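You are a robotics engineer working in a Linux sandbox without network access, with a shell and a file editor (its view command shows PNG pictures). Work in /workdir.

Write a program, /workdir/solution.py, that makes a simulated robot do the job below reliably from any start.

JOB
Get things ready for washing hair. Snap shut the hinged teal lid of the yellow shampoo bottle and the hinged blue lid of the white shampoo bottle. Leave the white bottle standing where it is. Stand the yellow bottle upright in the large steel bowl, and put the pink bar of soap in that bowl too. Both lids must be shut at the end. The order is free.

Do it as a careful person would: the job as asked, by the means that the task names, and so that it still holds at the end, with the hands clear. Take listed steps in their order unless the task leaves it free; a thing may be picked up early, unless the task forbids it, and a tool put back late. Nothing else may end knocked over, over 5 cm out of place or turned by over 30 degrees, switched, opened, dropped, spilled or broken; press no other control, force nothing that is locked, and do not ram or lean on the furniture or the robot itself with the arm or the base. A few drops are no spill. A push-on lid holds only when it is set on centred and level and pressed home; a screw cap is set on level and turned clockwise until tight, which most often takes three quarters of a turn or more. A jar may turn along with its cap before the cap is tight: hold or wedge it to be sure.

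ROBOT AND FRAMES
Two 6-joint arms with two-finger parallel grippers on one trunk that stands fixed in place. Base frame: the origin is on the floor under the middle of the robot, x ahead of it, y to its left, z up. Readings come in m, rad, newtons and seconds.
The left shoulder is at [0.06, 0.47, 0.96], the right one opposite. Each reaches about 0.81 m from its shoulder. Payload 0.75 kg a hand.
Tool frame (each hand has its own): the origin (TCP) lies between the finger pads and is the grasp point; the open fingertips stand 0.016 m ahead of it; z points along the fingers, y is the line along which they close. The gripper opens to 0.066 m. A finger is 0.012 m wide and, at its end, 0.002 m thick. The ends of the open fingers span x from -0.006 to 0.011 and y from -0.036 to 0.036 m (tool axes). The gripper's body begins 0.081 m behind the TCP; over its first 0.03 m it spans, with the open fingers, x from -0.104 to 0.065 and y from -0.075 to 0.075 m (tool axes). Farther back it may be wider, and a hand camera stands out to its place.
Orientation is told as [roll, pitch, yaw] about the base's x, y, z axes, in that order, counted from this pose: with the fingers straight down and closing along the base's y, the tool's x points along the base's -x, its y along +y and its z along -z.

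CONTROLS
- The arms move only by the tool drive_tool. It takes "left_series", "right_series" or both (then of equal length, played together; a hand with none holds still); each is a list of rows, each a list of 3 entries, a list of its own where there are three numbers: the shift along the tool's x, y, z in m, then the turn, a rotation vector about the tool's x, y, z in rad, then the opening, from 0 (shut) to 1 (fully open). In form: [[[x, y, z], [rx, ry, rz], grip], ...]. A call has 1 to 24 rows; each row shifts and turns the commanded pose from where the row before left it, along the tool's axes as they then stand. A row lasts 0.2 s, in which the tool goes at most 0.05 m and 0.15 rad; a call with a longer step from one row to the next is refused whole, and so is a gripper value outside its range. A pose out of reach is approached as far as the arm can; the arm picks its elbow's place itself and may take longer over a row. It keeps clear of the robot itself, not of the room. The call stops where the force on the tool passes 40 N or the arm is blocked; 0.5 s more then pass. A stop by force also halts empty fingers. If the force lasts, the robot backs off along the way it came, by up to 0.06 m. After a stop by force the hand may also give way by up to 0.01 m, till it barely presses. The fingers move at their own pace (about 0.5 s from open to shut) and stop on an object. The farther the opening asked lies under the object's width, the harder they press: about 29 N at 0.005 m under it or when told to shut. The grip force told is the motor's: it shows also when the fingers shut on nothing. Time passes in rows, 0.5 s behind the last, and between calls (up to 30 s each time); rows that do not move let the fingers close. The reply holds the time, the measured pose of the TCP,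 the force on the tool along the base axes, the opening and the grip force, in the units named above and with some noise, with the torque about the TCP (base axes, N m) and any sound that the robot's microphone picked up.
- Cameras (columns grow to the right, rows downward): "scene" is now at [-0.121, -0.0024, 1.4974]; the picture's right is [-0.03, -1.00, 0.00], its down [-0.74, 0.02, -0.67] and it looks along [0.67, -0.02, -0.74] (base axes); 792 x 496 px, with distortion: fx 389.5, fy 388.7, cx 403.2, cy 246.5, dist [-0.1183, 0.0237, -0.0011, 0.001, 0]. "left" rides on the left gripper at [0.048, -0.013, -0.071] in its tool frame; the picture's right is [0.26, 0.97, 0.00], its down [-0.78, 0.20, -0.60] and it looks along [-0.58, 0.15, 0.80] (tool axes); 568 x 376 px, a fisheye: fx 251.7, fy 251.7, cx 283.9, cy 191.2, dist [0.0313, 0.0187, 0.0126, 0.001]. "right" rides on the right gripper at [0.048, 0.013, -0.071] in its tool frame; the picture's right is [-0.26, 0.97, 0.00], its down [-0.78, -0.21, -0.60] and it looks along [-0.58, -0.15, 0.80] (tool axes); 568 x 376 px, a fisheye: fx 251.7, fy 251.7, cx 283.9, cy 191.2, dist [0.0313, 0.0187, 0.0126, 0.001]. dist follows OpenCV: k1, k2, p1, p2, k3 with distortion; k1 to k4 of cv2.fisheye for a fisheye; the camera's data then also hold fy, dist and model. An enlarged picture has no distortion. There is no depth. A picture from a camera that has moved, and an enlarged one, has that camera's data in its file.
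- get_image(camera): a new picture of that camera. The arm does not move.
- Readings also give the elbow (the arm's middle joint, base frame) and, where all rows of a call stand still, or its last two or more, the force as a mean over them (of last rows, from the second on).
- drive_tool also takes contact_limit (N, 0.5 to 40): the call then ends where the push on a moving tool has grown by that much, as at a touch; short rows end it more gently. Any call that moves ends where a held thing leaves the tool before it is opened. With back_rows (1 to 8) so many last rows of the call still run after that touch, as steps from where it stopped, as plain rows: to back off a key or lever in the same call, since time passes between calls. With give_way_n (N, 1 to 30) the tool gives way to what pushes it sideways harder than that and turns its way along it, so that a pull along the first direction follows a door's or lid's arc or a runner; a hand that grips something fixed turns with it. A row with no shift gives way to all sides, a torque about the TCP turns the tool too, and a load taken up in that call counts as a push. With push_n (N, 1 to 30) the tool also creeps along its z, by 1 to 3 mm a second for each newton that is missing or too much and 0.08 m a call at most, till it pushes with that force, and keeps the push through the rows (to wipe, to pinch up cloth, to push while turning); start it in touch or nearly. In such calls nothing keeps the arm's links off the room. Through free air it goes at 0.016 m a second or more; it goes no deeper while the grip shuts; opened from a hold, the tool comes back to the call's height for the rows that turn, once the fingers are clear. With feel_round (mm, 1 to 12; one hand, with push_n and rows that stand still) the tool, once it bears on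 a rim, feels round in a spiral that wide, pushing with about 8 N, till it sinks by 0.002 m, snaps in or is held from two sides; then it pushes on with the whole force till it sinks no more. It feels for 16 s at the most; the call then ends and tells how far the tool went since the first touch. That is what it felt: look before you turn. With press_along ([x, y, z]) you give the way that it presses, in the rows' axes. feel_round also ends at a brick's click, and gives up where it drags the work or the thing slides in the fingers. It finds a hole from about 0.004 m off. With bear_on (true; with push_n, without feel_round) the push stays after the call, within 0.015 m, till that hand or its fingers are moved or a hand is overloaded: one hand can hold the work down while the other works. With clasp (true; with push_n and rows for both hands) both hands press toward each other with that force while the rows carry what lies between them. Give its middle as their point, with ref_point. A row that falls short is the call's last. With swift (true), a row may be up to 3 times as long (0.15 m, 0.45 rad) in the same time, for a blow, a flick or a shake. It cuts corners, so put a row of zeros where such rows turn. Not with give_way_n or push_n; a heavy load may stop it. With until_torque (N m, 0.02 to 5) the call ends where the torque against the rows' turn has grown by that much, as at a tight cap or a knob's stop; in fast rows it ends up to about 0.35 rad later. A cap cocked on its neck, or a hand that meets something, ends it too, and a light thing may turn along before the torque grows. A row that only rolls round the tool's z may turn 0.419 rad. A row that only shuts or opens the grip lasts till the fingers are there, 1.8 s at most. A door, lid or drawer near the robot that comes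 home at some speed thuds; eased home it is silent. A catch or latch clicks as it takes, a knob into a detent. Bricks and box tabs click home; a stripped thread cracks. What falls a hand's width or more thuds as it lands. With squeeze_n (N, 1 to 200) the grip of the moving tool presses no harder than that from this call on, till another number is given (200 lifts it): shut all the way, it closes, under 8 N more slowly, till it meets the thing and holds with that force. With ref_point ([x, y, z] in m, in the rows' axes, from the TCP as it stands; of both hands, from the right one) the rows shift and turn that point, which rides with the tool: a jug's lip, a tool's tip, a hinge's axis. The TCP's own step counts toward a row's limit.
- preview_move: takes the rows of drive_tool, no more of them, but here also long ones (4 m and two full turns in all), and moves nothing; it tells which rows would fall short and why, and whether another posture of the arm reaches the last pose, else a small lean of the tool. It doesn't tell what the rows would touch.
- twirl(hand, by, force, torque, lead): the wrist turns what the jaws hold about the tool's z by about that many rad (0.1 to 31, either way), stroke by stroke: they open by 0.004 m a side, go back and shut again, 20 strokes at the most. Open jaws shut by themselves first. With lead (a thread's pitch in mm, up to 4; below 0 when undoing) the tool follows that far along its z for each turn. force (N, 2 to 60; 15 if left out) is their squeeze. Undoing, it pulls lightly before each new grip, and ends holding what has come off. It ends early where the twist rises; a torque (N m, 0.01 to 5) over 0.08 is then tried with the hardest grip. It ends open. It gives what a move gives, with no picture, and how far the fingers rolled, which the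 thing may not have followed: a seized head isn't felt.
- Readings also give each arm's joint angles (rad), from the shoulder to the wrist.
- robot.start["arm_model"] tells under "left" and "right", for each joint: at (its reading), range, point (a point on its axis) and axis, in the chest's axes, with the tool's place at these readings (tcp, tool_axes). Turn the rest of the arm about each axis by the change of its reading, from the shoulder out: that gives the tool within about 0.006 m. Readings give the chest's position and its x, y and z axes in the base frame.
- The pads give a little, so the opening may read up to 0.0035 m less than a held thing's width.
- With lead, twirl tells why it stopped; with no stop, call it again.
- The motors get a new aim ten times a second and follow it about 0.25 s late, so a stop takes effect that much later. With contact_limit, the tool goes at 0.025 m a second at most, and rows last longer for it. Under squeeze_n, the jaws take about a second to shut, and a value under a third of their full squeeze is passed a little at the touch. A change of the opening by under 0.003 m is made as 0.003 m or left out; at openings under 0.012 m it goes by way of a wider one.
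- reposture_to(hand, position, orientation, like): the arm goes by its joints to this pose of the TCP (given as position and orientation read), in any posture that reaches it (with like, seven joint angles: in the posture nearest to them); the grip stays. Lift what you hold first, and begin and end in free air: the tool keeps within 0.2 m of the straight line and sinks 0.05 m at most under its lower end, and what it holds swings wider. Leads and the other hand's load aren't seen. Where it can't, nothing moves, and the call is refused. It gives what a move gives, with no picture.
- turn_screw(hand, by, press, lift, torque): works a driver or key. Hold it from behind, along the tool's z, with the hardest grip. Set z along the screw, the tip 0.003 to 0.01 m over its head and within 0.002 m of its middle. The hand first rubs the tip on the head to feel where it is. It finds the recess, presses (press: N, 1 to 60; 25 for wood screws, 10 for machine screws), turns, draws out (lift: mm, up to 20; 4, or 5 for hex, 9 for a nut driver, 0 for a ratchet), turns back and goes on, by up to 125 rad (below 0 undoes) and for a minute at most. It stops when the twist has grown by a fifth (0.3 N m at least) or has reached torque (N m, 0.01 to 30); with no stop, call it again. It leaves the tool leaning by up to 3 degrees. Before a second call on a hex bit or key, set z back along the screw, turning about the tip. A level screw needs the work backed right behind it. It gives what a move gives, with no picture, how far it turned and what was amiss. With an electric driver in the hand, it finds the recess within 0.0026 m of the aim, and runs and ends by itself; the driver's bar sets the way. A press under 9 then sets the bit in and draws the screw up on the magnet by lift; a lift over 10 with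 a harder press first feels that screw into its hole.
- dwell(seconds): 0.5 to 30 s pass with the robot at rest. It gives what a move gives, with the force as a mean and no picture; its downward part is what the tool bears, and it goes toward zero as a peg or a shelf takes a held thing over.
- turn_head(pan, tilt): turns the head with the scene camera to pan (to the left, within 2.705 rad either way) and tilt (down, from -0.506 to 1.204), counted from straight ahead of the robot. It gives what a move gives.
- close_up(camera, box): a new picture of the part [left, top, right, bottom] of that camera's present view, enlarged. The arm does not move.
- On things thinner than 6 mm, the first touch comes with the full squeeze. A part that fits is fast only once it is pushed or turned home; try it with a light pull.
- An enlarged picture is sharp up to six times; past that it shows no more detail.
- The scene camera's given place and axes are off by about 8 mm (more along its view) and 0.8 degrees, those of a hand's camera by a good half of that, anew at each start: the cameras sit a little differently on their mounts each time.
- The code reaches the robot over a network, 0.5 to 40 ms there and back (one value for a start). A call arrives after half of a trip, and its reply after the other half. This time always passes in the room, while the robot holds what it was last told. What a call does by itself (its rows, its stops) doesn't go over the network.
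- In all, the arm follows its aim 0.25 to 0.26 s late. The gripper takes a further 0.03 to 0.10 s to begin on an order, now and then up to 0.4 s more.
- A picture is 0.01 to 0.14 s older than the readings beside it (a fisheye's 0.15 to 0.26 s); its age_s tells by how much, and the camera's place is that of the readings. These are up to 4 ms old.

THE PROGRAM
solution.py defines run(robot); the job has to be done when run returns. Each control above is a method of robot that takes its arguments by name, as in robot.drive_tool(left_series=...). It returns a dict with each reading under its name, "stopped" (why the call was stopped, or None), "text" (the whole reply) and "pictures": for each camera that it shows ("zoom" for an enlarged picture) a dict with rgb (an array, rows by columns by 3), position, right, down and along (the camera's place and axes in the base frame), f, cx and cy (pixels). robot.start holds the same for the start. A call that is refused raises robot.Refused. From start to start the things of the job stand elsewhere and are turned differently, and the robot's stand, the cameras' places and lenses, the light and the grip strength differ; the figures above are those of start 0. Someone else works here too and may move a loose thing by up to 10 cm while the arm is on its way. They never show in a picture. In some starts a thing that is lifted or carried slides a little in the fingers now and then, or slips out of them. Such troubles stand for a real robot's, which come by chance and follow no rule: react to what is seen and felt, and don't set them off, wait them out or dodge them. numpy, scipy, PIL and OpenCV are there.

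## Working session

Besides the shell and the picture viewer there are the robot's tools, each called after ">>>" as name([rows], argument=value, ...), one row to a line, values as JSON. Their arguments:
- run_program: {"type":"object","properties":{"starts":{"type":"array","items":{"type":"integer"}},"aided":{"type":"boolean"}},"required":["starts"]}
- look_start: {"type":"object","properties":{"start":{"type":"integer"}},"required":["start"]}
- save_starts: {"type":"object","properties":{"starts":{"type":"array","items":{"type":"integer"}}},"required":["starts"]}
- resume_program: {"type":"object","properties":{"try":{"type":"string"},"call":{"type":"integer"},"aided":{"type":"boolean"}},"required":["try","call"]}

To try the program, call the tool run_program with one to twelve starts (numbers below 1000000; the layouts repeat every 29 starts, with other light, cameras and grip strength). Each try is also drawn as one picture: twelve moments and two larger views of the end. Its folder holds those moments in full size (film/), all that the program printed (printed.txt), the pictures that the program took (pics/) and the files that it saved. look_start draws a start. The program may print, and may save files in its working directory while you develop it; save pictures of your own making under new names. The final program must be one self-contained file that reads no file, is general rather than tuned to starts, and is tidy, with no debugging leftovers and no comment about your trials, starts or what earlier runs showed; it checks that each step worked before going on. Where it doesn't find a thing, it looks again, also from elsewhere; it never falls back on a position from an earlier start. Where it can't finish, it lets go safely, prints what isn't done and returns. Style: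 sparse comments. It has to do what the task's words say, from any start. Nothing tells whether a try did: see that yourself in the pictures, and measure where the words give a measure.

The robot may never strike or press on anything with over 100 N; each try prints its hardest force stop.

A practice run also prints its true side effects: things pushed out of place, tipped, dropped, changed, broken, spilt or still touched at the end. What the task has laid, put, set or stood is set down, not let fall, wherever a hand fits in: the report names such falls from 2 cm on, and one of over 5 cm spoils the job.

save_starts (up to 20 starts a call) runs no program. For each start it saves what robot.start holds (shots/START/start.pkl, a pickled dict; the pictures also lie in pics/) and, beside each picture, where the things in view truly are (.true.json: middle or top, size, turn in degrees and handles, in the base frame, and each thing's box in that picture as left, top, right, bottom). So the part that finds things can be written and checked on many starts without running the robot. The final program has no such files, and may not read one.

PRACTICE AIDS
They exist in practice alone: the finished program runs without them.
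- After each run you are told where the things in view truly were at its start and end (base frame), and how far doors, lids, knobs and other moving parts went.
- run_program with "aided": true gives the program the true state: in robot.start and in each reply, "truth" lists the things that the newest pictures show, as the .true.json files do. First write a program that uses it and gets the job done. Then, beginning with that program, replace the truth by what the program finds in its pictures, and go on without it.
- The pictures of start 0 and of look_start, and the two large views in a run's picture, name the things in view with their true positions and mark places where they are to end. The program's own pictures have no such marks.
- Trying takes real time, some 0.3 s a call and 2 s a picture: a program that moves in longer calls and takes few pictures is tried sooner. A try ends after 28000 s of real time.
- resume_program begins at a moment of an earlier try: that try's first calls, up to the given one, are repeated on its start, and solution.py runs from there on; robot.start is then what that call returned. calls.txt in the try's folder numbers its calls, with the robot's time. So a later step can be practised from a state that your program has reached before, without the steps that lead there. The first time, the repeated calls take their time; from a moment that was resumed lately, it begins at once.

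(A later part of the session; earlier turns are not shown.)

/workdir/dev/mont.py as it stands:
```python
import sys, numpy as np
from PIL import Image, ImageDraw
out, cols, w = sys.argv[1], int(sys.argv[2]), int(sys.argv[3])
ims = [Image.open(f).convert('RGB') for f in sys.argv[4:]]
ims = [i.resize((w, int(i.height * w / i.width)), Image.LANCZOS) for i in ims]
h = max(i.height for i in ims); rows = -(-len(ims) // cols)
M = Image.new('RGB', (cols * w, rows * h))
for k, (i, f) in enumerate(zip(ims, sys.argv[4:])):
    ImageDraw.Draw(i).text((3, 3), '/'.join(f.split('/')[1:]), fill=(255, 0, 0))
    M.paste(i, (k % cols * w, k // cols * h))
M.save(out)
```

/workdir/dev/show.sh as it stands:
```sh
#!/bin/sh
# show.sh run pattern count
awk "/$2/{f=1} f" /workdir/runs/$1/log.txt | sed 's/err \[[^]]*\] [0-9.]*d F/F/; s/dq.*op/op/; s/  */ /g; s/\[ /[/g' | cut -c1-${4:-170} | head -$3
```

```bash
cd /workdir/dev; ./show.sh 027_start129 "> shut" 75 200 | grep -v nudge
```

```text
> shut white bottle
> sweep white bottle
> plan_sweep white bottle
< plan_sweep 0.3s ((-0.03153133103974454), (0.9599310885968813))
 #9 r t=11.7 to [0.464 -0.26 1.108] F [2. 2. 8.] q [1.83 -0.87 0.84 1.17] op 0.0661 
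 fit4 white bottle q=0.96 p [0.577 -0.288 1.035] yaw 1 up [1.7 -1.1] lid 99 moved [-13.8 7.6 -12.8] | err [-3. 2.1 -10.4] 0.6d lid 100.0 0.1s
 fit5 white bottle q=0.96 p [0.577 -0.288 1.035] yaw 0 up [2. -1.5] lid 100 moved [-0.2 0.2 -0.1] | err [-3.2 2.2 -10.5] 0.2d lid 100.0 0.1s
 #12 r t=13.6 to [0.487 -0.254 1.069] F [0. 3. 7.] q [1.84 -0.93 0.74 1.27] op 0.0661 
 fit6 white bottle q=0.94 p [0.577 -0.291 1.034] yaw -1 up [4.4 -1.8] lid 102 moved [-0.2 -3.7 -1. ] | err [-3.5 -1.5 -11.5] -1.0d lid 100.0 0.1s
 #14 r t=15.1 to [0.512 -0.257 1.051] F [-13. -8. -2.] q [1.83 -0.97 0.67 1.29] op 0.0661 
 #15 r t=17.7 to [0.552 -0.258 1.076] F [-16. -8. -5.] q [1.63 -0.83 0.7 1.08] op 0.0661 wlid 49.8
 fit7 white bottle q=0.70 p [0.578 -0.292 1.037] yaw 160 up [5.3 -2.9] lid 108 moved [1. -0.2 3.3] | err [-2.5 -1.7 -8.2] -20.5d lid 49.7 0.1s
 #17 r t=20.8 to [0.512 -0.257 1.051] F [14. 11. 2.] q [1.82 -0.97 0.68 1.29] op 0.0661 wlid 48.8
< sweep TROUBLE the white bottle's lid does not follow the finger
< shut TROUBLE the white bottle's lid does not follow the finger
> take_stock
 #18 r t=25.9 to [0.25 -0.52 1.2 ] F [-6. 4. -12.] q [1.5 0.01 2.06 -0.26] op 0.0661 
 fit8 white bottle q=1.00 p [0.599 -0.299 1.043] yaw -1 up [4.6 -0.1] lid 54 moved [22.5 -7.3 9. ] | err [19.1 -8.7 -2.5] -0.7d lid 48.8 0.1s
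 fit9 yellow bottle q=0.96 p [0.589 0.281 1.037] yaw 14 up [0.3 1.2] lid 110 moved [3.2 1.3 -1.2] | err [11.6 -5.8 -7.6] -0.1d lid 110.0 0.1s
 fit10 soap q=1.00 p [0.468 0.202 0.867] yaw 51 up [2. -1.3] lid 0 moved [0.9 0.3 0.1] | err [5.4 -11.4 1.6] 1.2d lid 0 0.0s
 survey: missing [] score 0.59 shift [0. 0. -0.005] bowl err [11. -7.] 
> shut white bottle
> sweep white bottle
> plan_sweep white bottle
< plan_sweep 0.3s ((-0.04143635353851466), (0.9599310885968813))
 #24 r t=31.6 to [0.473 -0.262 1.107] F [2. 2. 8.] q [1.8 -0.86 0.84 1.16] op 0.0661 
 fit11 white bottle q=0.89 p [0.576 -0.289 1.034] yaw -1 up [5.4 -1.4] lid 54 moved [-22.9 10.1 -8.5] | err [-3.9 1.4 -10.9] -0.7d lid 48.8 0.1s
 fit12 white bottle q=0.91 p [0.576 -0.289 1.034] yaw -1 up [5.3 -1.7] lid 54 moved [0. -0.7 0.2] | err [-3.8 0.7 -10.8] -1.2d lid 48.8 0.1s
 #27 r t=33.3 to [0.487 -0.254 1.073] F [2. 2. 7.] q [1.83 -0.94 0.76 1.27] op 0.0661 
 #28 r t=34.5 to [0.487 -0.254 1.073] F [-2. -2. 2.] q [1.84 -0.92 0.75 1.27] op 0.0661 
 fit13 white bottle q=0.92 p [0.577 -0.292 1.033] yaw -1 up [9.4 -2. ] lid 58 moved [1.1 -2.4 -1.3] | err [-2.7 -1.7 -12.1] -1.3d lid 48.8 0.1s
 #30 r t=36.0 to [0.513 -0.257 1.054] F [-13. -8. -5.] q [1.81 -0.96 0.69 1.28] op 0.0661 
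 #31 r t=37.8 to [0.553 -0.258 1.079] F [-14. -9. -4.] q [1.62 -0.82 0.72 1.09] op 0.0661 
 fit14 white bottle q=0.73 p [0.578 -0.292 1.035] yaw -3 up [13.5 -4.1] lid 63 moved [1. 0.1 1.7] | err [-1.7 -1.5 -10.4] -3.4d lid 48.8 0.1s
 #33 r t=39.5 to [0.571 -0.258 1.068] F [-15. -8. -3.] q [1.58 -0.84 0.69 1.09] op 0.0661 wlid 4.7
 #34 r t=40.9 to [0.549 -0.258 1.114] F [-1. -2. -10.] q [1.53 -0.75 0.8 0.98] op 0.0661 wlid 4.9
> press white bottle
> plan_press white bottle
< plan_press 0.1s [[-0.857 -0.326 0.4 ] [-0.295 0.945 0.138] [-0.423 0. -0.906]]
 #35 r t=44.5 to [0.546 -0.305 1.114] F [-7. -2. -3.] q [1.09 0.01 1.35 -0.02] op 0.0661 
 fit15 white bottle q=1.00 p [0.58 -0.286 1.045] yaw 1 up [5.6 -1.1] lid 11 moved [2.4 5.7 11.7] | err [-0.3 4. -0.4] 1.4d lid 4.9 0.1s
 fit16 white bottle q=1.00 p [0.579 -0.286 1.045] yaw 3 up [3.8 -1.3] lid 10 moved [-0.3 0.2 0.3] | err [-0.6 4.2 -0.1] 2.5d lid 4.9 0.1s
 #38 r t=46.8 to [0.586 -0.285 1.096] F [-24. -9. -15.] q [0.9 -0.01 1.37 0.01] op 0.0 
 fit17 white bottle q=1.00 p [0.579 -0.287 1.044] yaw 3 up [2.7 -1.6] lid 8 moved [-0.1 -1.6 -1.1] | err [-0.8 2.5 -1.1] 2.5d lid 4.9 0.1s
 #40 r t=48.9 to [0.598 -0.286 1.079] F [-13. -3. -5.] q [0.89 0. 1.33 0. ] op 0.0 
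 !! call 41 None click [2.4, 1.4, -0.1] [22.9, 9.6, 17.3]
 #42 r t=51.8 to [0.548 -0.3 1.125] F [16. 6. 4.] q [1.03 -0. 1.39 0.01] op 0.0 w[0.581, -0.29, 0.947] y90 t0
 #43 grip 1.0 0.0661 0.0 w[0.58, -0.29, 0.947] y90 t0
> take_stock
 #44 r t=56.9 to [0.25 -0.52 1.2 ] F [10. -1. 12.] q [1.52 0.02 2.05 -0.26] op 0.0661 
 fit18 white bottle q=1.00 p [0.593 -0.296 1.046] yaw -1 up [2.6 -0.5] lid 5 moved [13.4 -8.9 2.1] | err [11.6 -6.3 1. ] -0.6d lid -0.0 0.1s
 fit19 yellow bottle q=0.98 p [0.589 0.281 1.036] yaw 14 up [0.3 1.2] lid 110 moved [-0.1 0. -1.4] | err [11.6 -5.8 -9.1] 0.1d lid 110.0 0.1s
 fit20 soap q=1.00 p [0.467 0.201 0.866] yaw 51 up [2.3 -1.5] lid 0 moved [-1. -0.3 -0.4] | err [4.4 -11.7 1.2] 1.1d lid 0 0.0s
 survey: missing [] score 0.61 shift [-0.013 0.009 -0.007] bowl err [-1. 0.] 
> shut yellow bottle
> sweep yellow bottle
> plan_sweep yellow bottle
< plan_sweep 0.4s ((0.18791123812773403), (0.9599310885968813))
 #50 l t=62.8 to [0.445 0.296 1.097] F [1. -1. 6.] q [1.92 -0.95 0.95 1.32] op 0.0661 
 fit21 yellow bottle q=0.73 p [0.581 0.275 1.052] yaw -175 up [-1.2 -0.6] lid 126 moved [5. -15.6 16.5] | err [3.2 -12.5 7.5] -8.7d lid 110.0 0.2s
 fit22 yellow bottle q=0.65 p [0.581 0.275 1.052] yaw -175 up [-0.8 -0.6] lid 120 moved [0.5 0.4 -0.5] | err [3.7 -12.2 7. ] -9.0d lid 110.0 0.2s
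 #53 l t=66.6 to [0.614 0.293 1.095] F [-16. 8. -6.] q [1.34 -0.75 0.82 0.96] op 0.0661 y[0.692, 0.312, 0.872] y102 t90 ylid 107.5
 fit23 yellow bottle: nothing
< sweep TROUBLE the left hand does not see the yellow bottle
< shut TROUBLE the left hand does not see the yellow bottle
> take_stock
 #55 l t=69.1 to [0.58 0.287 1.161] F [0. 0. -8.] q [1.25 -0.69 0.99 0.86] op 0.0661 
 #56 l t=72.8 to [0.25 0.52 1.2 ] F [9. 0. 9.] q [1.5 0. 2.06 -0.25] op 0.0661 
 fit24 white bottle q=1.00 p [0.579 -0.288 1.048] yaw -1 up [2.5 0.1] lid 5 moved [0.2 -0.1 1.9] | err [-1.6 2.4 2.9] -0.6d lid -0.0 0.1s
 fit25 yellow bottle q=0.38 p [0.584 0.264 1.047] yaw 142 up [-1.3 -4.9] lid 52 moved [3.4 -10.9 -5. ] | err [-224.1 -72.4 156. ] -50.2d lid 107.5 0.2s
 fit26 yellow bottle q=0.36 p [0.539 0.249 1.047] yaw -111 up [1. -6.] lid 36 moved [-41.9 -25.7 -4.9] | err [-269.3 -87.2 156.2] 56.5d lid 107.5 0.7s
 fit27 yellow bottle q=0.61 p [0.849 0.352 0.872] yaw -147 up [55.4 13.5] lid 87 moved [4.8 0.6 -0.2] | err [40.4 15.5 -19.2] 21.1d lid 107.5 0.1s
 fit28 yellow bottle q=0.58 p [0.703 0.297 0.968] yaw 26 up [4.1 -8.5] lid 148 moved [59.7 16.5 -31.9] | err [-105.2 -38.9 77.1] 14.2d lid 107.5 0.2s
 fit29 soap q=1.00 p [0.456 0.211 0.866] yaw 51 up [1.9 -1.3] lid 0 moved [1.5 0.5 0.3] | err [-7.4 -2.3 1.5] 1.3d lid 0 0.0s
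```

```bash
cd /workdir/dev; ./show.sh 027_start113 "> shut yellow" 75 200 | grep -v "nudge\|soap\|white"
```

```text
> shut yellow bottle
> sweep yellow bottle
> plan_sweep yellow bottle
< plan_sweep 0.4s ((0.3837875805274421), (0.9599310885968813))
 #43 l t=51.4 to [0.361 0.306 1.104] F [0. -1. 6.] q [2.01 -0.97 1.32 1.52] op 0.0659 
 fit15 yellow bottle q=0.85 p [0.488 0.325 1.048] yaw 33 up [-1.6 1.9] lid 109 moved [0.9 -6.3 5.9] | err [-1.8 -6.3 3.3] 0.9d lid 110.0 0.2s
 fit16 yellow bottle q=0.85 p [0.488 0.325 1.048] yaw 33 up [-1.6 1.9] lid 109 moved [0.3 0.1 -0. ] | err [-1.6 -6.3 3.3] 0.9d lid 110.0 0.2s
 #46 l t=53.4 to [0.398 0.313 1.084] F [-4. -0. 4.] q [2.01 -1. 1.18 1.5 ] op 0.0659 
 fit17 yellow bottle q=0.79 p [0.488 0.325 1.047] yaw 33 up [-0.8 2. ] lid 109 moved [-0.1 0.1 -1.2] | err [-1.7 -6.1 2.1] 0.7d lid 110.0 0.2s
 #48 l t=54.9 to [0.42 0.323 1.066] F [-4. -0. 4.] q [2.03 -1.02 1.09 1.53] op 0.0659 
 #49 l t=57.4 to [0.454 0.344 1.091] F [-12. 6. -3.] q [1.92 -0.97 1.02 1.36] op 0.0659 ylid 58.0
 fit18 yellow bottle q=0.65 p [0.488 0.324 1.048] yaw -162 up [0.9 2.7] lid 122 moved [-0.6 -0.5 0.6] | err [-2.3 -6.7 2.7] -14.2d lid 58.0 0.2s
 #51 l t=60.5 to [0.42 0.323 1.066] F [10. -7. -0.] q [2.03 -1.02 1.08 1.51] op 0.0659 ylid 57.9
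< sweep TROUBLE the yellow bottle's lid does not follow the finger
< shut TROUBLE the yellow bottle's lid does not follow the finger
> take_stock
 #52 l t=62.9 to [0.363 0.3 1.111] F [3. -0. -7.] q [1.97 -0.97 1.33 1.5 ] op 0.0659 
 #53 l t=68.2 to [0.25 0.52 1.2 ] F [1. -2. -8.] q [1.5 0.01 2.06 -0.27] op 0.0659 
 fit20 yellow bottle q=1.00 p [0.484 0.33 1.044] yaw 31 up [0.4 0.2] lid 54 moved [-3.8 4.6 -3.3] | err [-5.5 -1.5 -1.2] -1.0d lid 57.9 0.1s
 survey: missing [] score 0.75 shift [-0.006 -0.002 0.007] bowl err [-6. -0.] 
> shut yellow bottle
> sweep yellow bottle
> plan_sweep yellow bottle
< plan_sweep 0.4s ((0.3786699024846357), (0.9599310885968813))
 #60 l t=75.3 to [0.358 0.306 1.11 ] F [-0. -0. 6.] q [2. -0.97 1.33 1.51] op 0.0659 
 fit22 yellow bottle q=0.82 p [0.488 0.325 1.048] yaw 34 up [-1.2 2.1] lid 62 moved [3.6 -4.8 4.5] | err [-1.9 -6.3 3.4] 1.6d lid 57.9 0.1s
 fit23 yellow bottle q=0.82 p [0.488 0.325 1.048] yaw 34 up [-1.2 2.1] lid 62 moved [-0.1 0. -0. ] | err [-2. -6.3 3.3] 2.0d lid 57.9 0.1s
 #63 l t=77.1 to [0.398 0.312 1.089] F [-9. 7. -4.] q [1.99 -0.98 1.18 1.47] op 0.0659 
 fit24 yellow bottle q=0.75 p [0.488 0.325 1.048] yaw 33 up [-0.8 2.1] lid 61 moved [0.6 0.3 -0.8] | err [-1.4 -6. 2.5] 1.2d lid 57.9 0.1s
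 #65 l t=78.8 to [0.421 0.322 1.071] F [-1. -3. 7.] q [2.02 -1.01 1.08 1.5 ] op 0.0659 
 #66 l t=80.5 to [0.454 0.344 1.096] F [-10. 6. -3.] q [1.92 -0.97 1.03 1.35] op 0.0659 
 fit25 yellow bottle q=0.65 p [0.489 0.325 1.047] yaw -162 up [0.5 2.5] lid 124 moved [0.6 -0.1 -0.1] | err [-0.8 -6.2 2.4] -14.2d lid 57.9 0.3s
 #68 l t=83.6 to [0.421 0.322 1.071] F [11. -8. 2.] q [2.02 -1.02 1.09 1.5 ] op 0.0659 
< sweep TROUBLE the yellow bottle's lid does not follow the finger
< shut TROUBLE the yellow bottle's lid does not follow the finger
> take_stock
 #70 l t=92.5 to [0.25 0.52 1.2 ] F [-1. -1. -5.] q [1.5 0.01 2.06 -0.27] op 0.0659 
 fit27 yellow bottle q=1.00 p [0.484 0.33 1.044] yaw 31 up [0.4 0.2] lid 54 moved [-4.2 4.5 -3.4] | err [-5.5 -1.5 -0.9] -0.9d lid 57.9 0.1s
 survey: missing [] score 0.74 shift [-0.006 -0.002 0.007] bowl err [-6. -0.] 
> shut yellow bottle
> sweep yellow bottle
> plan_sweep yellow bottle
< plan_sweep 0.5s ((0.37862144399958103), (0.9599310885968813))
 #77 l t=99.6 to [0.358 0.306 1.102] F [-0. 1. 5.] q [2.03 -0.97 1.31 1.53] op 0.0659 
 fit29 yellow bottle q=0.88 p [0.489 0.325 1.048] yaw 32 up [-0.5 2.3] lid 62 moved [4.5 -4.2 4.1] | err [-1.1 -5.8 3.2] 0.0d lid 57.9 0.2s
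 fit30 yellow bottle q=0.89 p [0.489 0.325 1.048] yaw 32 up [-0.5 2.3] lid 62 moved [-0. 0. -0.1] | err [-1.1 -5.7 3.1] 0.2d lid 57.9 0.1s
 #80 l t=101.5 to [0.398 0.314 1.08 ] F [-10. 7. -4.] q [2.02 -1. 1.16 1.51] op 0.0659 
 fit31 yellow bottle q=0.83 p [0.489 0.325 1.047] yaw 32 up [-0.4 2.2] lid 62 moved [-0.2 -0.2 -1. ] | err [-1.3 -6. 2.2] 0.2d lid 57.9 0.1s
 #82 l t=103.1 to [0.42 0.323 1.062] F [-3. -0. 5.] q [2.05 -1.04 1.08 1.55] op 0.0659 
 #83 l t=104.6 to [0.454 0.344 1.087] F [-9. 5. -4.] q [1.93 -0.97 1.01 1.36] op 0.0659 ylid 51.7
 fit32 yellow bottle q=0.71 p [0.488 0.324 1.048] yaw -162 up [1.1 2.7] lid 124 moved [-0.9 -0.6 0.3] | err [-2.2 -6.6 2.5] -14.2d lid 51.7 0.1s
 #85 l t=107.7 to [0.42 0.323 1.062] F [11. -8. 1.] q [2.04 -1.03 1.06 1.53] op 0.0659 ylid 51.4
< sweep TROUBLE the yellow bottle's lid does not follow the finger
< shut TROUBLE the yellow bottle's lid does not follow the finger
> take_stock
 #87 l t=113.9 to [0.25 0.52 1.2 ] F [-6. -2. -13.] q [1.5 0.01 2.07 -0.26] op 0.0659 
 fit34 yellow bottle q=0.99 p [0.485 0.33 1.044] yaw 31 up [0.5 0.2] lid 51 moved [-3.8 4.6 -2.8] | err [-5.1 -1.3 -0.7] -0.6d lid 51.4 0.2s
 survey: missing [] score 0.75 shift [-0.006 -0.002 0.007] bowl err [-5. -0.] 
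> shut yellow bottle
> sweep yellow bottle
> plan_sweep yellow bottle
< plan_sweep 0.8s ((0.3793983780935812), (0.9599310885968813))
 #94 l t=121.0 to [0.359 0.306 1.106] F [0. -1. 7.] q [2.01 -0.99 1.32 1.53] op 0.0659 
 fit36 yellow bottle q=0.86 p [0.489 0.325 1.048] yaw 33 up [-0.9 2.1] lid 55 moved [3.9 -5.1 3.8] | err [-1.2 -6.5 3.1] 0.6d lid 51.4 0.1s
 fit37 yellow bottle q=0.86 p [0.489 0.325 1.048] yaw 33 up [-0.9 2. ] lid 55 moved [-0. 0. 0.1] | err [-1.3 -6.4 3.2] 0.7d lid 51.4 0.2s
 #97 l t=122.9 to [0.398 0.313 1.084] F [-9. 8. -4.] q [2. -0.99 1.18 1.5 ] op 0.0659 
 fit38 yellow bottle q=0.83 p [0.489 0.325 1.047] yaw 31 up [-0.8 1.9] lid 55 moved [0.4 0.3 -1.2] | err [-0.9 -6.2 2. ] -0.5d lid 51.4 0.1s
 #99 l t=124.5 to [0.42 0.323 1.066] F [-2. -2. 7.] q [2.04 -1.02 1.08 1.53] op 0.0659 
 #100 l t=126.0 to [0.455 0.344 1.091] F [-10. 4. -4.] q [1.94 -0.97 1.01 1.36] op 0.0659 
```

```bash
cd /workdir/dev; python mont.py /tmp/m.png 2 560 ../runs/027_start129/fit21.jpg ../runs/027_start129/fit07.jpg ../runs/027_start113/fit18.jpg ../runs/027_start113/fit17.jpg; ./show.sh 027_start120 "> shut yellow" 62 170 | grep -v "soap\|white"
```

```text
> shut yellow bottle
> sweep yellow bottle
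> plan_sweep yellow bottle
< plan_sweep 0.2s ((-1.3050456310919445), (0.9599310885968813))
 #37 l t=47.3 to [0.592 0.32 1.113] F [-23. 2. -8.] q [1.01 0.92 1.42 -1.13] op 0.066 
 fit14 yellow bottle q=0.88 p [0.621 0.212 1.053] yaw -114 up [-1.3 2.7] lid 108 moved [-1.1 1.3 5.6] | err [0.5 -0.3 7.6] -1.5d lid 110.0 0.2s
 #39 l t=48.8 to [0.602 0.285 1.093] F [-24. 3. -8.] q [0.99 0.93 1.35 -1.12] op 0.066 
 fit15 yellow bottle q=0.86 p [0.621 0.213 1.051] yaw -115 up [-1.9 2.9] lid 108 moved [0.2 0.6 -1.5] | err [0.8 0.2 6.1] -2.5d lid 110.0 0.2s
 #41 l t=50.5 to [0.61 0.261 1.074] F [2. 0. 4.] q [1. 0.92 1.28 -1.12] op 0.066 
 #42 l t=53.1 to [0.593 0.225 1.099] F [29. -3. 7.] q [0.98 0.89 1.26 -1.02] op 0.066 ylid 57.7
 fit16 yellow bottle q=0.70 p [0.623 0.21 1.047] yaw -118 up [-1.9 3.4] lid 58 moved [2.2 -2.3 -3.8] | err [2.9 -2.1 2.3] -6.0d lid 57.7 0.2s
 #44 l t=54.8 to [0.585 0.208 1.088] F [26. -5. 6.] q [1.06 0.89 1.2 -1.04] op 0.066 ylid 17.5
 #45 l t=56.1 to [0.579 0.228 1.135] F [-3. -1. -10.] q [0.93 0.87 1.32 -0.95] op 0.066 
> press yellow bottle
> plan_press yellow bottle
< plan_press 0.0s [[-0.686 0.417 0.596] [0.315 0.909 -0.274] [-0.656 0. -0.755]]
 #46 l t=60.5 to [0.579 0.227 1.132] F [-8. 4. -11.] q [1.09 -0.01 1.03 0.02] op 0.066 
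 fit17 yellow bottle q=0.98 p [0.617 0.211 1.046] yaw -113 up [-1.7 1.2] lid 20 moved [-3.4 -1.6 -5.1] | err [-2.6 -1.3 1.1] -0.8d lid 17.5 0.2s
 #48 l t=62.8 to [0.612 0.208 1.097] F [-22. 10. -9.] q [0.98 -0.01 1. 0.02] op 0.0 
 #49 l t=63.9 to [0.612 0.208 1.097] F [12. -5. -1.] q [0.97 -0.01 1. 0.02] op 0.0 
 #50 l t=65.1 to [0.612 0.208 1.097] F [1. -0. 4.] q [0.99 -0. 1.01 0.01] op 0.0 
 fit18 yellow bottle q=0.91 p [0.619 0.213 1.045] yaw -113 up [-1. 0.9] lid 20 moved [1.1 2.1 -0.6] | err [-1.5 0.7 0.4] -1.1d lid 17.5 0.2s
 #52 l t=66.6 to [0.609 0.201 1.08 ] F [17. -7. 4.] q [1.04 -0.03 0.94 0.03] op 0.0 ylid 12.5
 #53 nudge [610.8 200.6 1082. ] [21. -9. 8.] ylid 11.7
 #54 nudge [610.9 200.2 1079.3] [20. -9. 8.] ylid 8.4
 #55 nudge [611.4 199.7 1078. ] [18. -8. 8.] ylid 5.2
 #56 nudge [612.1 199.5 1077.1] [15. -7. 8.] 
 #57 nudge [613.2 199.1 1076.3] [21. -10. 13.] y[0.621, 0.213, 0.947] y-22 t0 ylid 4.6
 #58 nudge [613.6 198.8 1076.2] [18. -10. 14.] y[0.621, 0.212, 0.948] y-22 t1 ylid 4.5
 #59 nudge [613.6 198.7 1076.2] [15. -7. 13.] 
 #60 nudge [613. 198.9 1075.8] [17. -10. 16.] y[0.621, 0.212, 0.947] y-22 t0 ylid 4.3
 #61 nudge [613. 198.4 1075.9] [16. -8. 17.] y[0.621, 0.212, 0.948] y-22 t1 ylid 4.1
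 #62 nudge [612.8 198.7 1075.7] [16. -8. 18.] y[0.621, 0.212, 0.948] y-22 t0 ylid 4.0
 #63 nudge [612.5 199. 1075.2] [16. -8. 20.] y[0.62, 0.212, 0.947] y-22 t1 ylid 3.9
 #64 nudge [612.6 199. 1074.8] [16. -8. 21.] y[0.617, 0.205, 0.948] y-22 t5 ylid 4.3
 #65 nudge [612.9 198.8 1074.7] [13. -6. 20.] y[0.617, 0.206, 0.948] y-22 t4
 #66 nudge [612.8 199. 1074.5] [14. -9. 22.] ylid 4.1
 #67 nudge [613.1 199.2 1074.4] [15. -8. 24.] y[0.618, 0.206, 0.948] y-22 t4 ylid 4.0
 #68 nudge [613.8 198.7 1074.3] [17. -9. 28.] ylid 3.9
 #69 l t=80.5 to [0.577 0.227 1.126] F [-2. 1. -11.] q [1.13 -0.01 1. 0.01] op 0.0 y[0.62, 0.212, 0.947] y-22 t0 ylid 5.1
 #70 grip 1.0 0.066 0.1 y[0.62, 0.213, 0.947] y-22 t0
< shut TROUBLE the yellow bottle's lid did not click
> take_stock
 #71 l t=85.5 to [0.25 0.52 1.2 ] F [10. 2. 12.] q [1.51 0.01 2.05 -0.27] op 0.066 
 fit20 yellow bottle q=1.00 p [0.614 0.208 1.052] yaw -111 up [-0.4 -0.6] lid 7 moved [-5. -4.8 6.2] | err [-6.5 -4.1 6.6] 1.3d lid 5.1 0.1s
 survey: missing [] score 0.68 shift [0.002 -0.012 -0.003] bowl err [1. -1.] 
> shut yellow bottle
> press yellow bottle
> plan_press yellow bottle
< plan_press 0.0s [[-0.682 0.427 0.593] [0.323 0.904 -0.28 ] [-0.656 0. -0.755]]
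 #77 l t=89.8 to [0.572 0.223 1.133] F [-18. 10. -11.] q [1.07 -0.02 1.05 0.01] op 0.066 
 fit22 yellow bottle q=0.98 p [0.619 0.211 1.047] yaw -112 up [-2.2 1.4] lid 7 moved [5.6 2.3 -4.4] | err [-0.9 -1.8 2.3] -0.3d lid 5.1 0.2s
 fit23 yellow bottle q=0.97 p [0.618 0.212 1.046] yaw -112 up [-1.7 1.2] lid 7 moved [-1.4 1.1 -1.3] | err [-2.4 -0.7 0.9] -0.3d lid 5.1 0.2s
 #80 l t=92.2 to [0.612 0.209 1.097] F [-22. 9. -10.] q [0.99 0.01 1. -0.01] op 0.0 
 #81 l t=93.1 to [0.612 0.209 1.097] F [-22. 10. -9.] q [0.98 -0.01 0.99 0.01] op 0.0 
 #82 l t=94.0 to [0.612 0.209 1.097] F [-19. 10. -10.] q [0.98 0. 1. -0. ] op 0.0 
 fit24 yellow bottle q=0.93 p [0.618 0.213 1.046] yaw -112 up [-2.1 1.4] lid 7 moved [0.7 1.5 -0.3] | err [-1.6 0.8 0.6] 0.4d lid 5.1 0.2s
 #84 l t=95.8 to [0.609 0.199 1.081] F [26. -12. 7.] q [1.05 -0.02 0.94 0.02] op 0.0 
 #85 nudge [607.4 195.8 1078.7] [21. -11. 8.] 
 #86 nudge [608.6 195.5 1074.1] [17. -9. 8.] 
```

View /tmp/m.png

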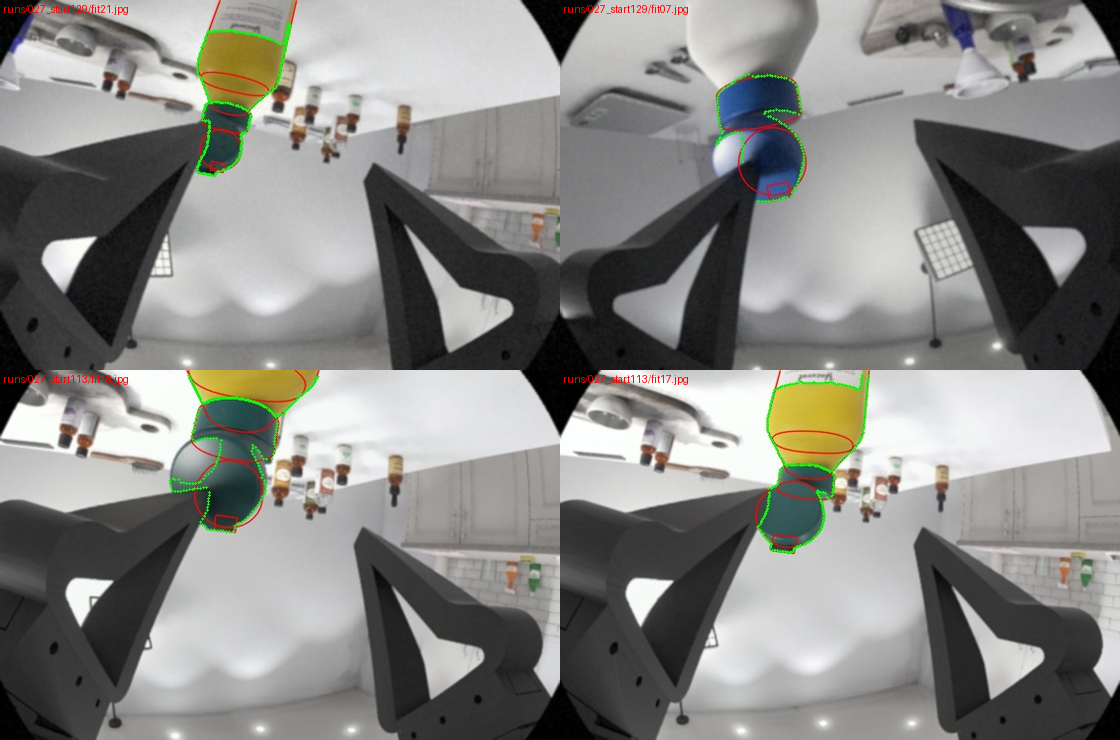

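```bash
cd /workdir/dev; awk '/> shut yellow/{n++} n>=2' ../runs/027_start120/log.txt | grep "nudge\|!!\|TROUBLE\|> shut\|> take_s[o]\|grip 1.0" | sed 's/  */ /g' | cut -c1-120 | head -75
```

```text
> shut yellow bottle
 #85 nudge [ 607.4 195.8 1078.7] [ 21. -11. 8.] 
 #86 nudge [ 608.6 195.5 1074.1] [17. -9. 8.] 
 #87 nudge [ 610.2 194.7 1071. ] [ 18. -11. 12.] y[0.621, 0.213, 0.947] y-22 t0 ylid 4.6
 #88 nudge [ 611.1 195.1 1071.3] [ 16. -10. 15.] y[0.621, 0.213, 0.948] y-22 t1 ylid 4.4
 #89 nudge [ 610.8 195.3 1071. ] [ 15. -11. 16.] ylid 4.2
 #90 nudge [ 610.2 195.6 1070.4] [ 13. -10. 18.] y[0.621, 0.213, 0.947] y-22 t0 ylid 3.9
 #91 nudge [ 611.1 194.6 1069.6] [ 14. -10. 22.] y[0.62, 0.213, 0.947] y-22 t0 ylid 3.5
 #92 nudge [ 610.8 194.6 1066.2] [ 9. -7. 17.] y[0.621, 0.214, 0.948] y-22 t1 ylid 2.7
 !! call 93 None click [-3.1, 1.5, -10.5] [1.1, -0.7, -0.4]
 #94 grip 1.0 0.0657 0.0 
< shut TROUBLE the yellow bottle's lid did not click
> shut yellow bottle
 #109 nudge [ 610.8 202.1 1077.4] [ 20. -10. 8.] 
 #110 nudge [ 612. 201.5 1073.6] [ 20. -10. 12.] y[0.62, 0.212, 0.947] y-23 t0
 #111 nudge [ 612.5 201.1 1073.5] [17. -8. 16.] y[0.621, 0.212, 0.948] y-23 t1
 #112 nudge [ 613.5 200.4 1073. ] [15. -9. 19.] y[0.62, 0.212, 0.947] y-23 t0
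 #113 nudge [ 614.9 200.9 1072.7] [14. -8. 24.] y[0.62, 0.213, 0.947] y-23 t0
 #115 grip 1.0 0.066 0.0 
< shut TROUBLE the yellow bottle's lid did not click
> shut yellow bottle
 #129 nudge [ 609.8 199.7 1074.6] [20. -9. 8.] 
 #130 nudge [ 611.4 198.7 1073.6] [ 19. -10. 12.] y[0.621, 0.212, 0.948] y-23 t0
 #131 nudge [ 612. 198.5 1073.3] [16. -8. 17.] y[0.621, 0.212, 0.948] y-23 t1
 #132 nudge [ 612.7 197.9 1072.9] [15. -9. 19.] y[0.62, 0.212, 0.947] y-23 t1
 #133 nudge [ 612.9 198.2 1072.7] [15. -8. 24.] y[0.62, 0.212, 0.947] y-23 t0
 #135 grip 1.0 0.066 0.1 
< shut TROUBLE the yellow bottle's lid did not click
> shut yellow bottle
 #148 nudge [ 608.7 196.8 1074. ] [ 20. -10. 8.] 
 #149 nudge [ 609.2 195.9 1073.2] [ 19. -10. 12.] y[0.62, 0.212, 0.947] y-23 t0
 #150 nudge [ 610.2 195.4 1073.3] [ 16. -10. 16.] y[0.621, 0.212, 0.948] y-23 t1
 #151 nudge [ 609.9 195.5 1072.9] [13. -8. 21.] y[0.62, 0.212, 0.947] y-23 t1
 #152 nudge [ 613.5 197.6 1072.7] [14. -9. 24.] y[0.62, 0.212, 0.947] y-23 t0
 #154 grip 1.0 0.0657 0.0 
< shut TROUBLE the yellow bottle's lid did not click
> take_soap
 #181 grip 1.0 0.0657 0.0 s[0.467, -0.007, 1.13] y-161 t94
 #192 grip 1.0 0.066 0.1 s[0.549, -0.084, 0.869] y-142 t180
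 #222 nudge [ 525.3 -75.8 1050. ] [-15. 19. -5.] y[0.518, -0.075, 0.957] y19 t2
 #223 nudge [ 526.1 -76.3 1050.5] [-1. 2. 1.] y[0.519, -0.075, 0.957] y19 t2
 #224 nudge [ 526.4 -76.5 1046.4] [ 7. -8. 6.] y[0.519, -0.075, 0.953] y19 t3
 #225 nudge [ 526.5 -76.9 1045.4] [ 8. -8. 6.] y[0.519, -0.076, 0.952] y19 t3
 #226 nudge [ 527.2 -77.6 1045.6] [ 13. -15. 9.] s[0.559, -0.112, 0.869] y-128 t169
 #227 grip 1.0 0.0654 0.0 y[0.515, -0.074, 0.951] y19 t0
```

```bash
cd /workdir/dev; grep -n -B7 "TROUBLE the left hand does not" ../runs/027_start126/log.txt | grep -v "take_bottle T\|shut T" | sed 's/err \[[^]]*\] [0-9.]*d F/F/; s/dq.*op/op/; s/  */ /g' | cut -c1-170 | head -24;  grep -n -B7 "TROUBLE the yellow bottle is not" ../runs/027_start119/log.txt | sed 's/err \[[^]]*\] [0-9.]*d F/F/; s/dq.*op/op/; s/  */ /g' | cut -c1-170 | head -9; grep -B16 "TROUBLE the yellow bottle does not come" ../runs/027_start124/log.txt | sed 's/dq.*op/op/; s/  */ /g' | cut -c1-190 | head -17
```

```text
146- survey: missing [] score 0.66 shift [ 0.015 0.011 -0.006] bowl err [-4. -0.] 
147-> shut yellow bottle
148-> sweep yellow bottle
149-> plan_sweep yellow bottle
150-< plan_sweep 0.3s ((-0.3219953480564838), (0.9599310885968813))
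151- #124 l t=159.8 to [0.304 0.057 1.111] F [ 1. -1. 6.] q [ 1.64 -0.92 1.05 1.32] op 0.066 
152- fit44 yellow bottle q=0.31 p [0.414 0.066 1.043] yaw -15 up [ 9.2 12.7] lid 0 moved [-21.2 19.4 -4. ] | err [-75.4 -4.8 13.6] 77.7d lid -0.0 0.3s
153:< sweep TROUBLE the left hand does not see the yellow bottle
--
163- survey: missing [] score 0.67 shift [ 0.015 0.011 -0.005] bowl err [-3. -0.] 
164-> shut yellow bottle
165-> sweep yellow bottle
166-> plan_sweep yellow bottle
167-< plan_sweep 0.3s ((-0.3211595678964412), (0.9599310885968813))
168- #136 l t=176.0 to [0.304 0.056 1.103] F [-0. 1. 7.] q [ 1.65 -0.94 1.04 1.34] op 0.066 
169- fit51 yellow bottle q=0.29 p [0.42 0.069 1.038] yaw -20 up [11.3 15.7] lid 0 moved [-16.1 22. -9.1] | err [-69.5 -2.4 8.8] 73.2d lid -0.0 0.2s
170:< sweep TROUBLE the left hand does not see the yellow bottle
64-< plan_press 0.0s [[-0.814 0.243 0.528] [ 0.204 0.97 -0.132] [-0.545 0. -0.839]]
65- #51 l t=59.5 to [0.574 0.343 1.134] F [-18. 3. -12.] q [ 1.12 0.01 1.2 -0. ] op 0.066 
66- fit17 yellow bottle q=0.96 p [0.608 0.342 1.046] yaw 7 up [-0.3 -2.2] lid 16 moved [-1.3 9.2 -6.6] | err [0.1 1. 0.6] -0.8d lid 13.3 0.2s
67- fit18 yellow bottle q=0.97 p [0.608 0.342 1.045] yaw 6 up [-0.4 -2.4] lid 16 moved [ 0.4 0.7 -0.3] | err [0.4 1.7 0.3] -1.2d lid 13.3 0.2s
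68- #54 l t=61.8 to [0.612 0.343 1.097] F [-19. 4. -8.] q [ 1.07 0.01 1.14 -0.02] op 0.0 
69- fit19 yellow bottle q=0.66 p [0.619 0.344 1.031] yaw 3 up [ 5.7 -3.5] lid 70 moved [ 10.7 1.4 -13.9] | err [ 11.1 3.1 -13.6] -4.0d lid 13.3 0.1s
70- fit20 yellow bottle q=0.84 p [0.629 0.338 1.026] yaw -13 up [ 20.4 -10.5] lid 120 moved [ 9.9 -6.2 -5.5] | err [ 21. -3. -19.1] -21.0d lid 13.3 0.3s
71:< press TROUBLE the yellow bottle is not where it was
72:< shut TROUBLE the yellow bottle is not where it was
 #102 l t=128.4 to [0.609 0.263 1.043] err [-0.8 -2.6 -0.2] 0.8d F [ 22. -16. 2.] q [ 0.98 -0.97 1.35 1.47] op 0.0656 
> grasp yellow bottle
 #103 grip 0.0 0.0432 23.9 
 #104 l t=131.2 to [0.607 0.26 1.063] err [-1.3 -0.4 0.7] 1.0d F [ -4. 4. -11.] q [ 0.9 -0.95 1.4 1.41] op 0.0432 y[0.606, 0.265, 0.967] y59 t1
 fit38 yellow bottle q=0.78 p [0.601 0.256 1.069] yaw -34 up [-2. -6.4] lid 2 moved [-4.9 -5.5 1.7] | err [ -5.1 -10.5 4.2] -3.2d lid -0.0 0.0s
 #106 l t=134.2 to [0.558 0.297 1.188] err [ 0.7 -2.2 -6.9] 0.9d F [ 2. -2. -11.] q [ 0.86 -0.94 1.55 1.18] op 0.0432 y[0.558, 0.3, 1.084] y58 t1
> stand_bottle
 #107 l t=137.8 to [0.544 0.105 1.184] err [2.4 5.9 4.2] 1.0d F [-17. 12. -14.] q [ 0.83 0.1 1.05 -0.06] op 0.0432 y[0.535, 0.117, 1.09] y-22 t9
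 fit39 yellow bottle q=0.81 p [0.543 0.115 1.194] yaw -116 up [ 1.2 -0.2] lid 2 moved [ 1.1 0.1 -0.5] | err [-6.3 0.6 7.7] -4.4d lid -0.0 0.0s
 survey: missing [] score 0.71 shift [0.015 0.016 0.005] bowl err [ 4. -1.] 
 fit40 yellow bottle q=1.00 p [0.542 0.113 1.192] yaw -110 up [ 6.8 -0.8] lid 2 moved [-1. -1.9 -0.6] | err [-7.3 -1.3 6.4] 2.3d lid -0.0 0.0s
 #113 l t=141.0 to [0.567 0.09 1.1 ] err [-0.7 -4.7 -8.2] 1.0d F [ 22. -15. 2.] q [ 1.18 0.18 0.61 -0.24] op 0.0432 y[0.565, 0.09, 0.992] y-26 t3
 #114 l t=143.0 to [0.567 0.09 1.071] err [ 2. 5.1 -0.2] 0.8d F [ 20. -13. 0.] q [ 1.29 0.2 0.5 -0.27] op 0.0405 y[0.563, 0.091, 0.974] y-28 t8
 #115 l t=145.7 to [0.542 0.063 1.049] err [10. 7.1 20.8] 3.9d F [15. -4. 13.] q [ 1.33 0.08 0.41 -0.16] op 0.0401 s[0.498, 0.046, 0.869] y-40 t1 y[0.548, 0.069, 0.974] y-29 t6 ylid 0.1
 #116 nudge [ 552.1 69.6 1070.1] [16. -5. 15.] s[0.498, 0.046, 0.869] y-41 t1 ylid -0.0
 #117 nudge [ 552. 69.5 1070.3] [17. -5. 16.] y[0.548, 0.068, 0.974] y-29 t6
< stand_bottle TROUBLE the yellow bottle does not come down freely on the floor of the bowl
```

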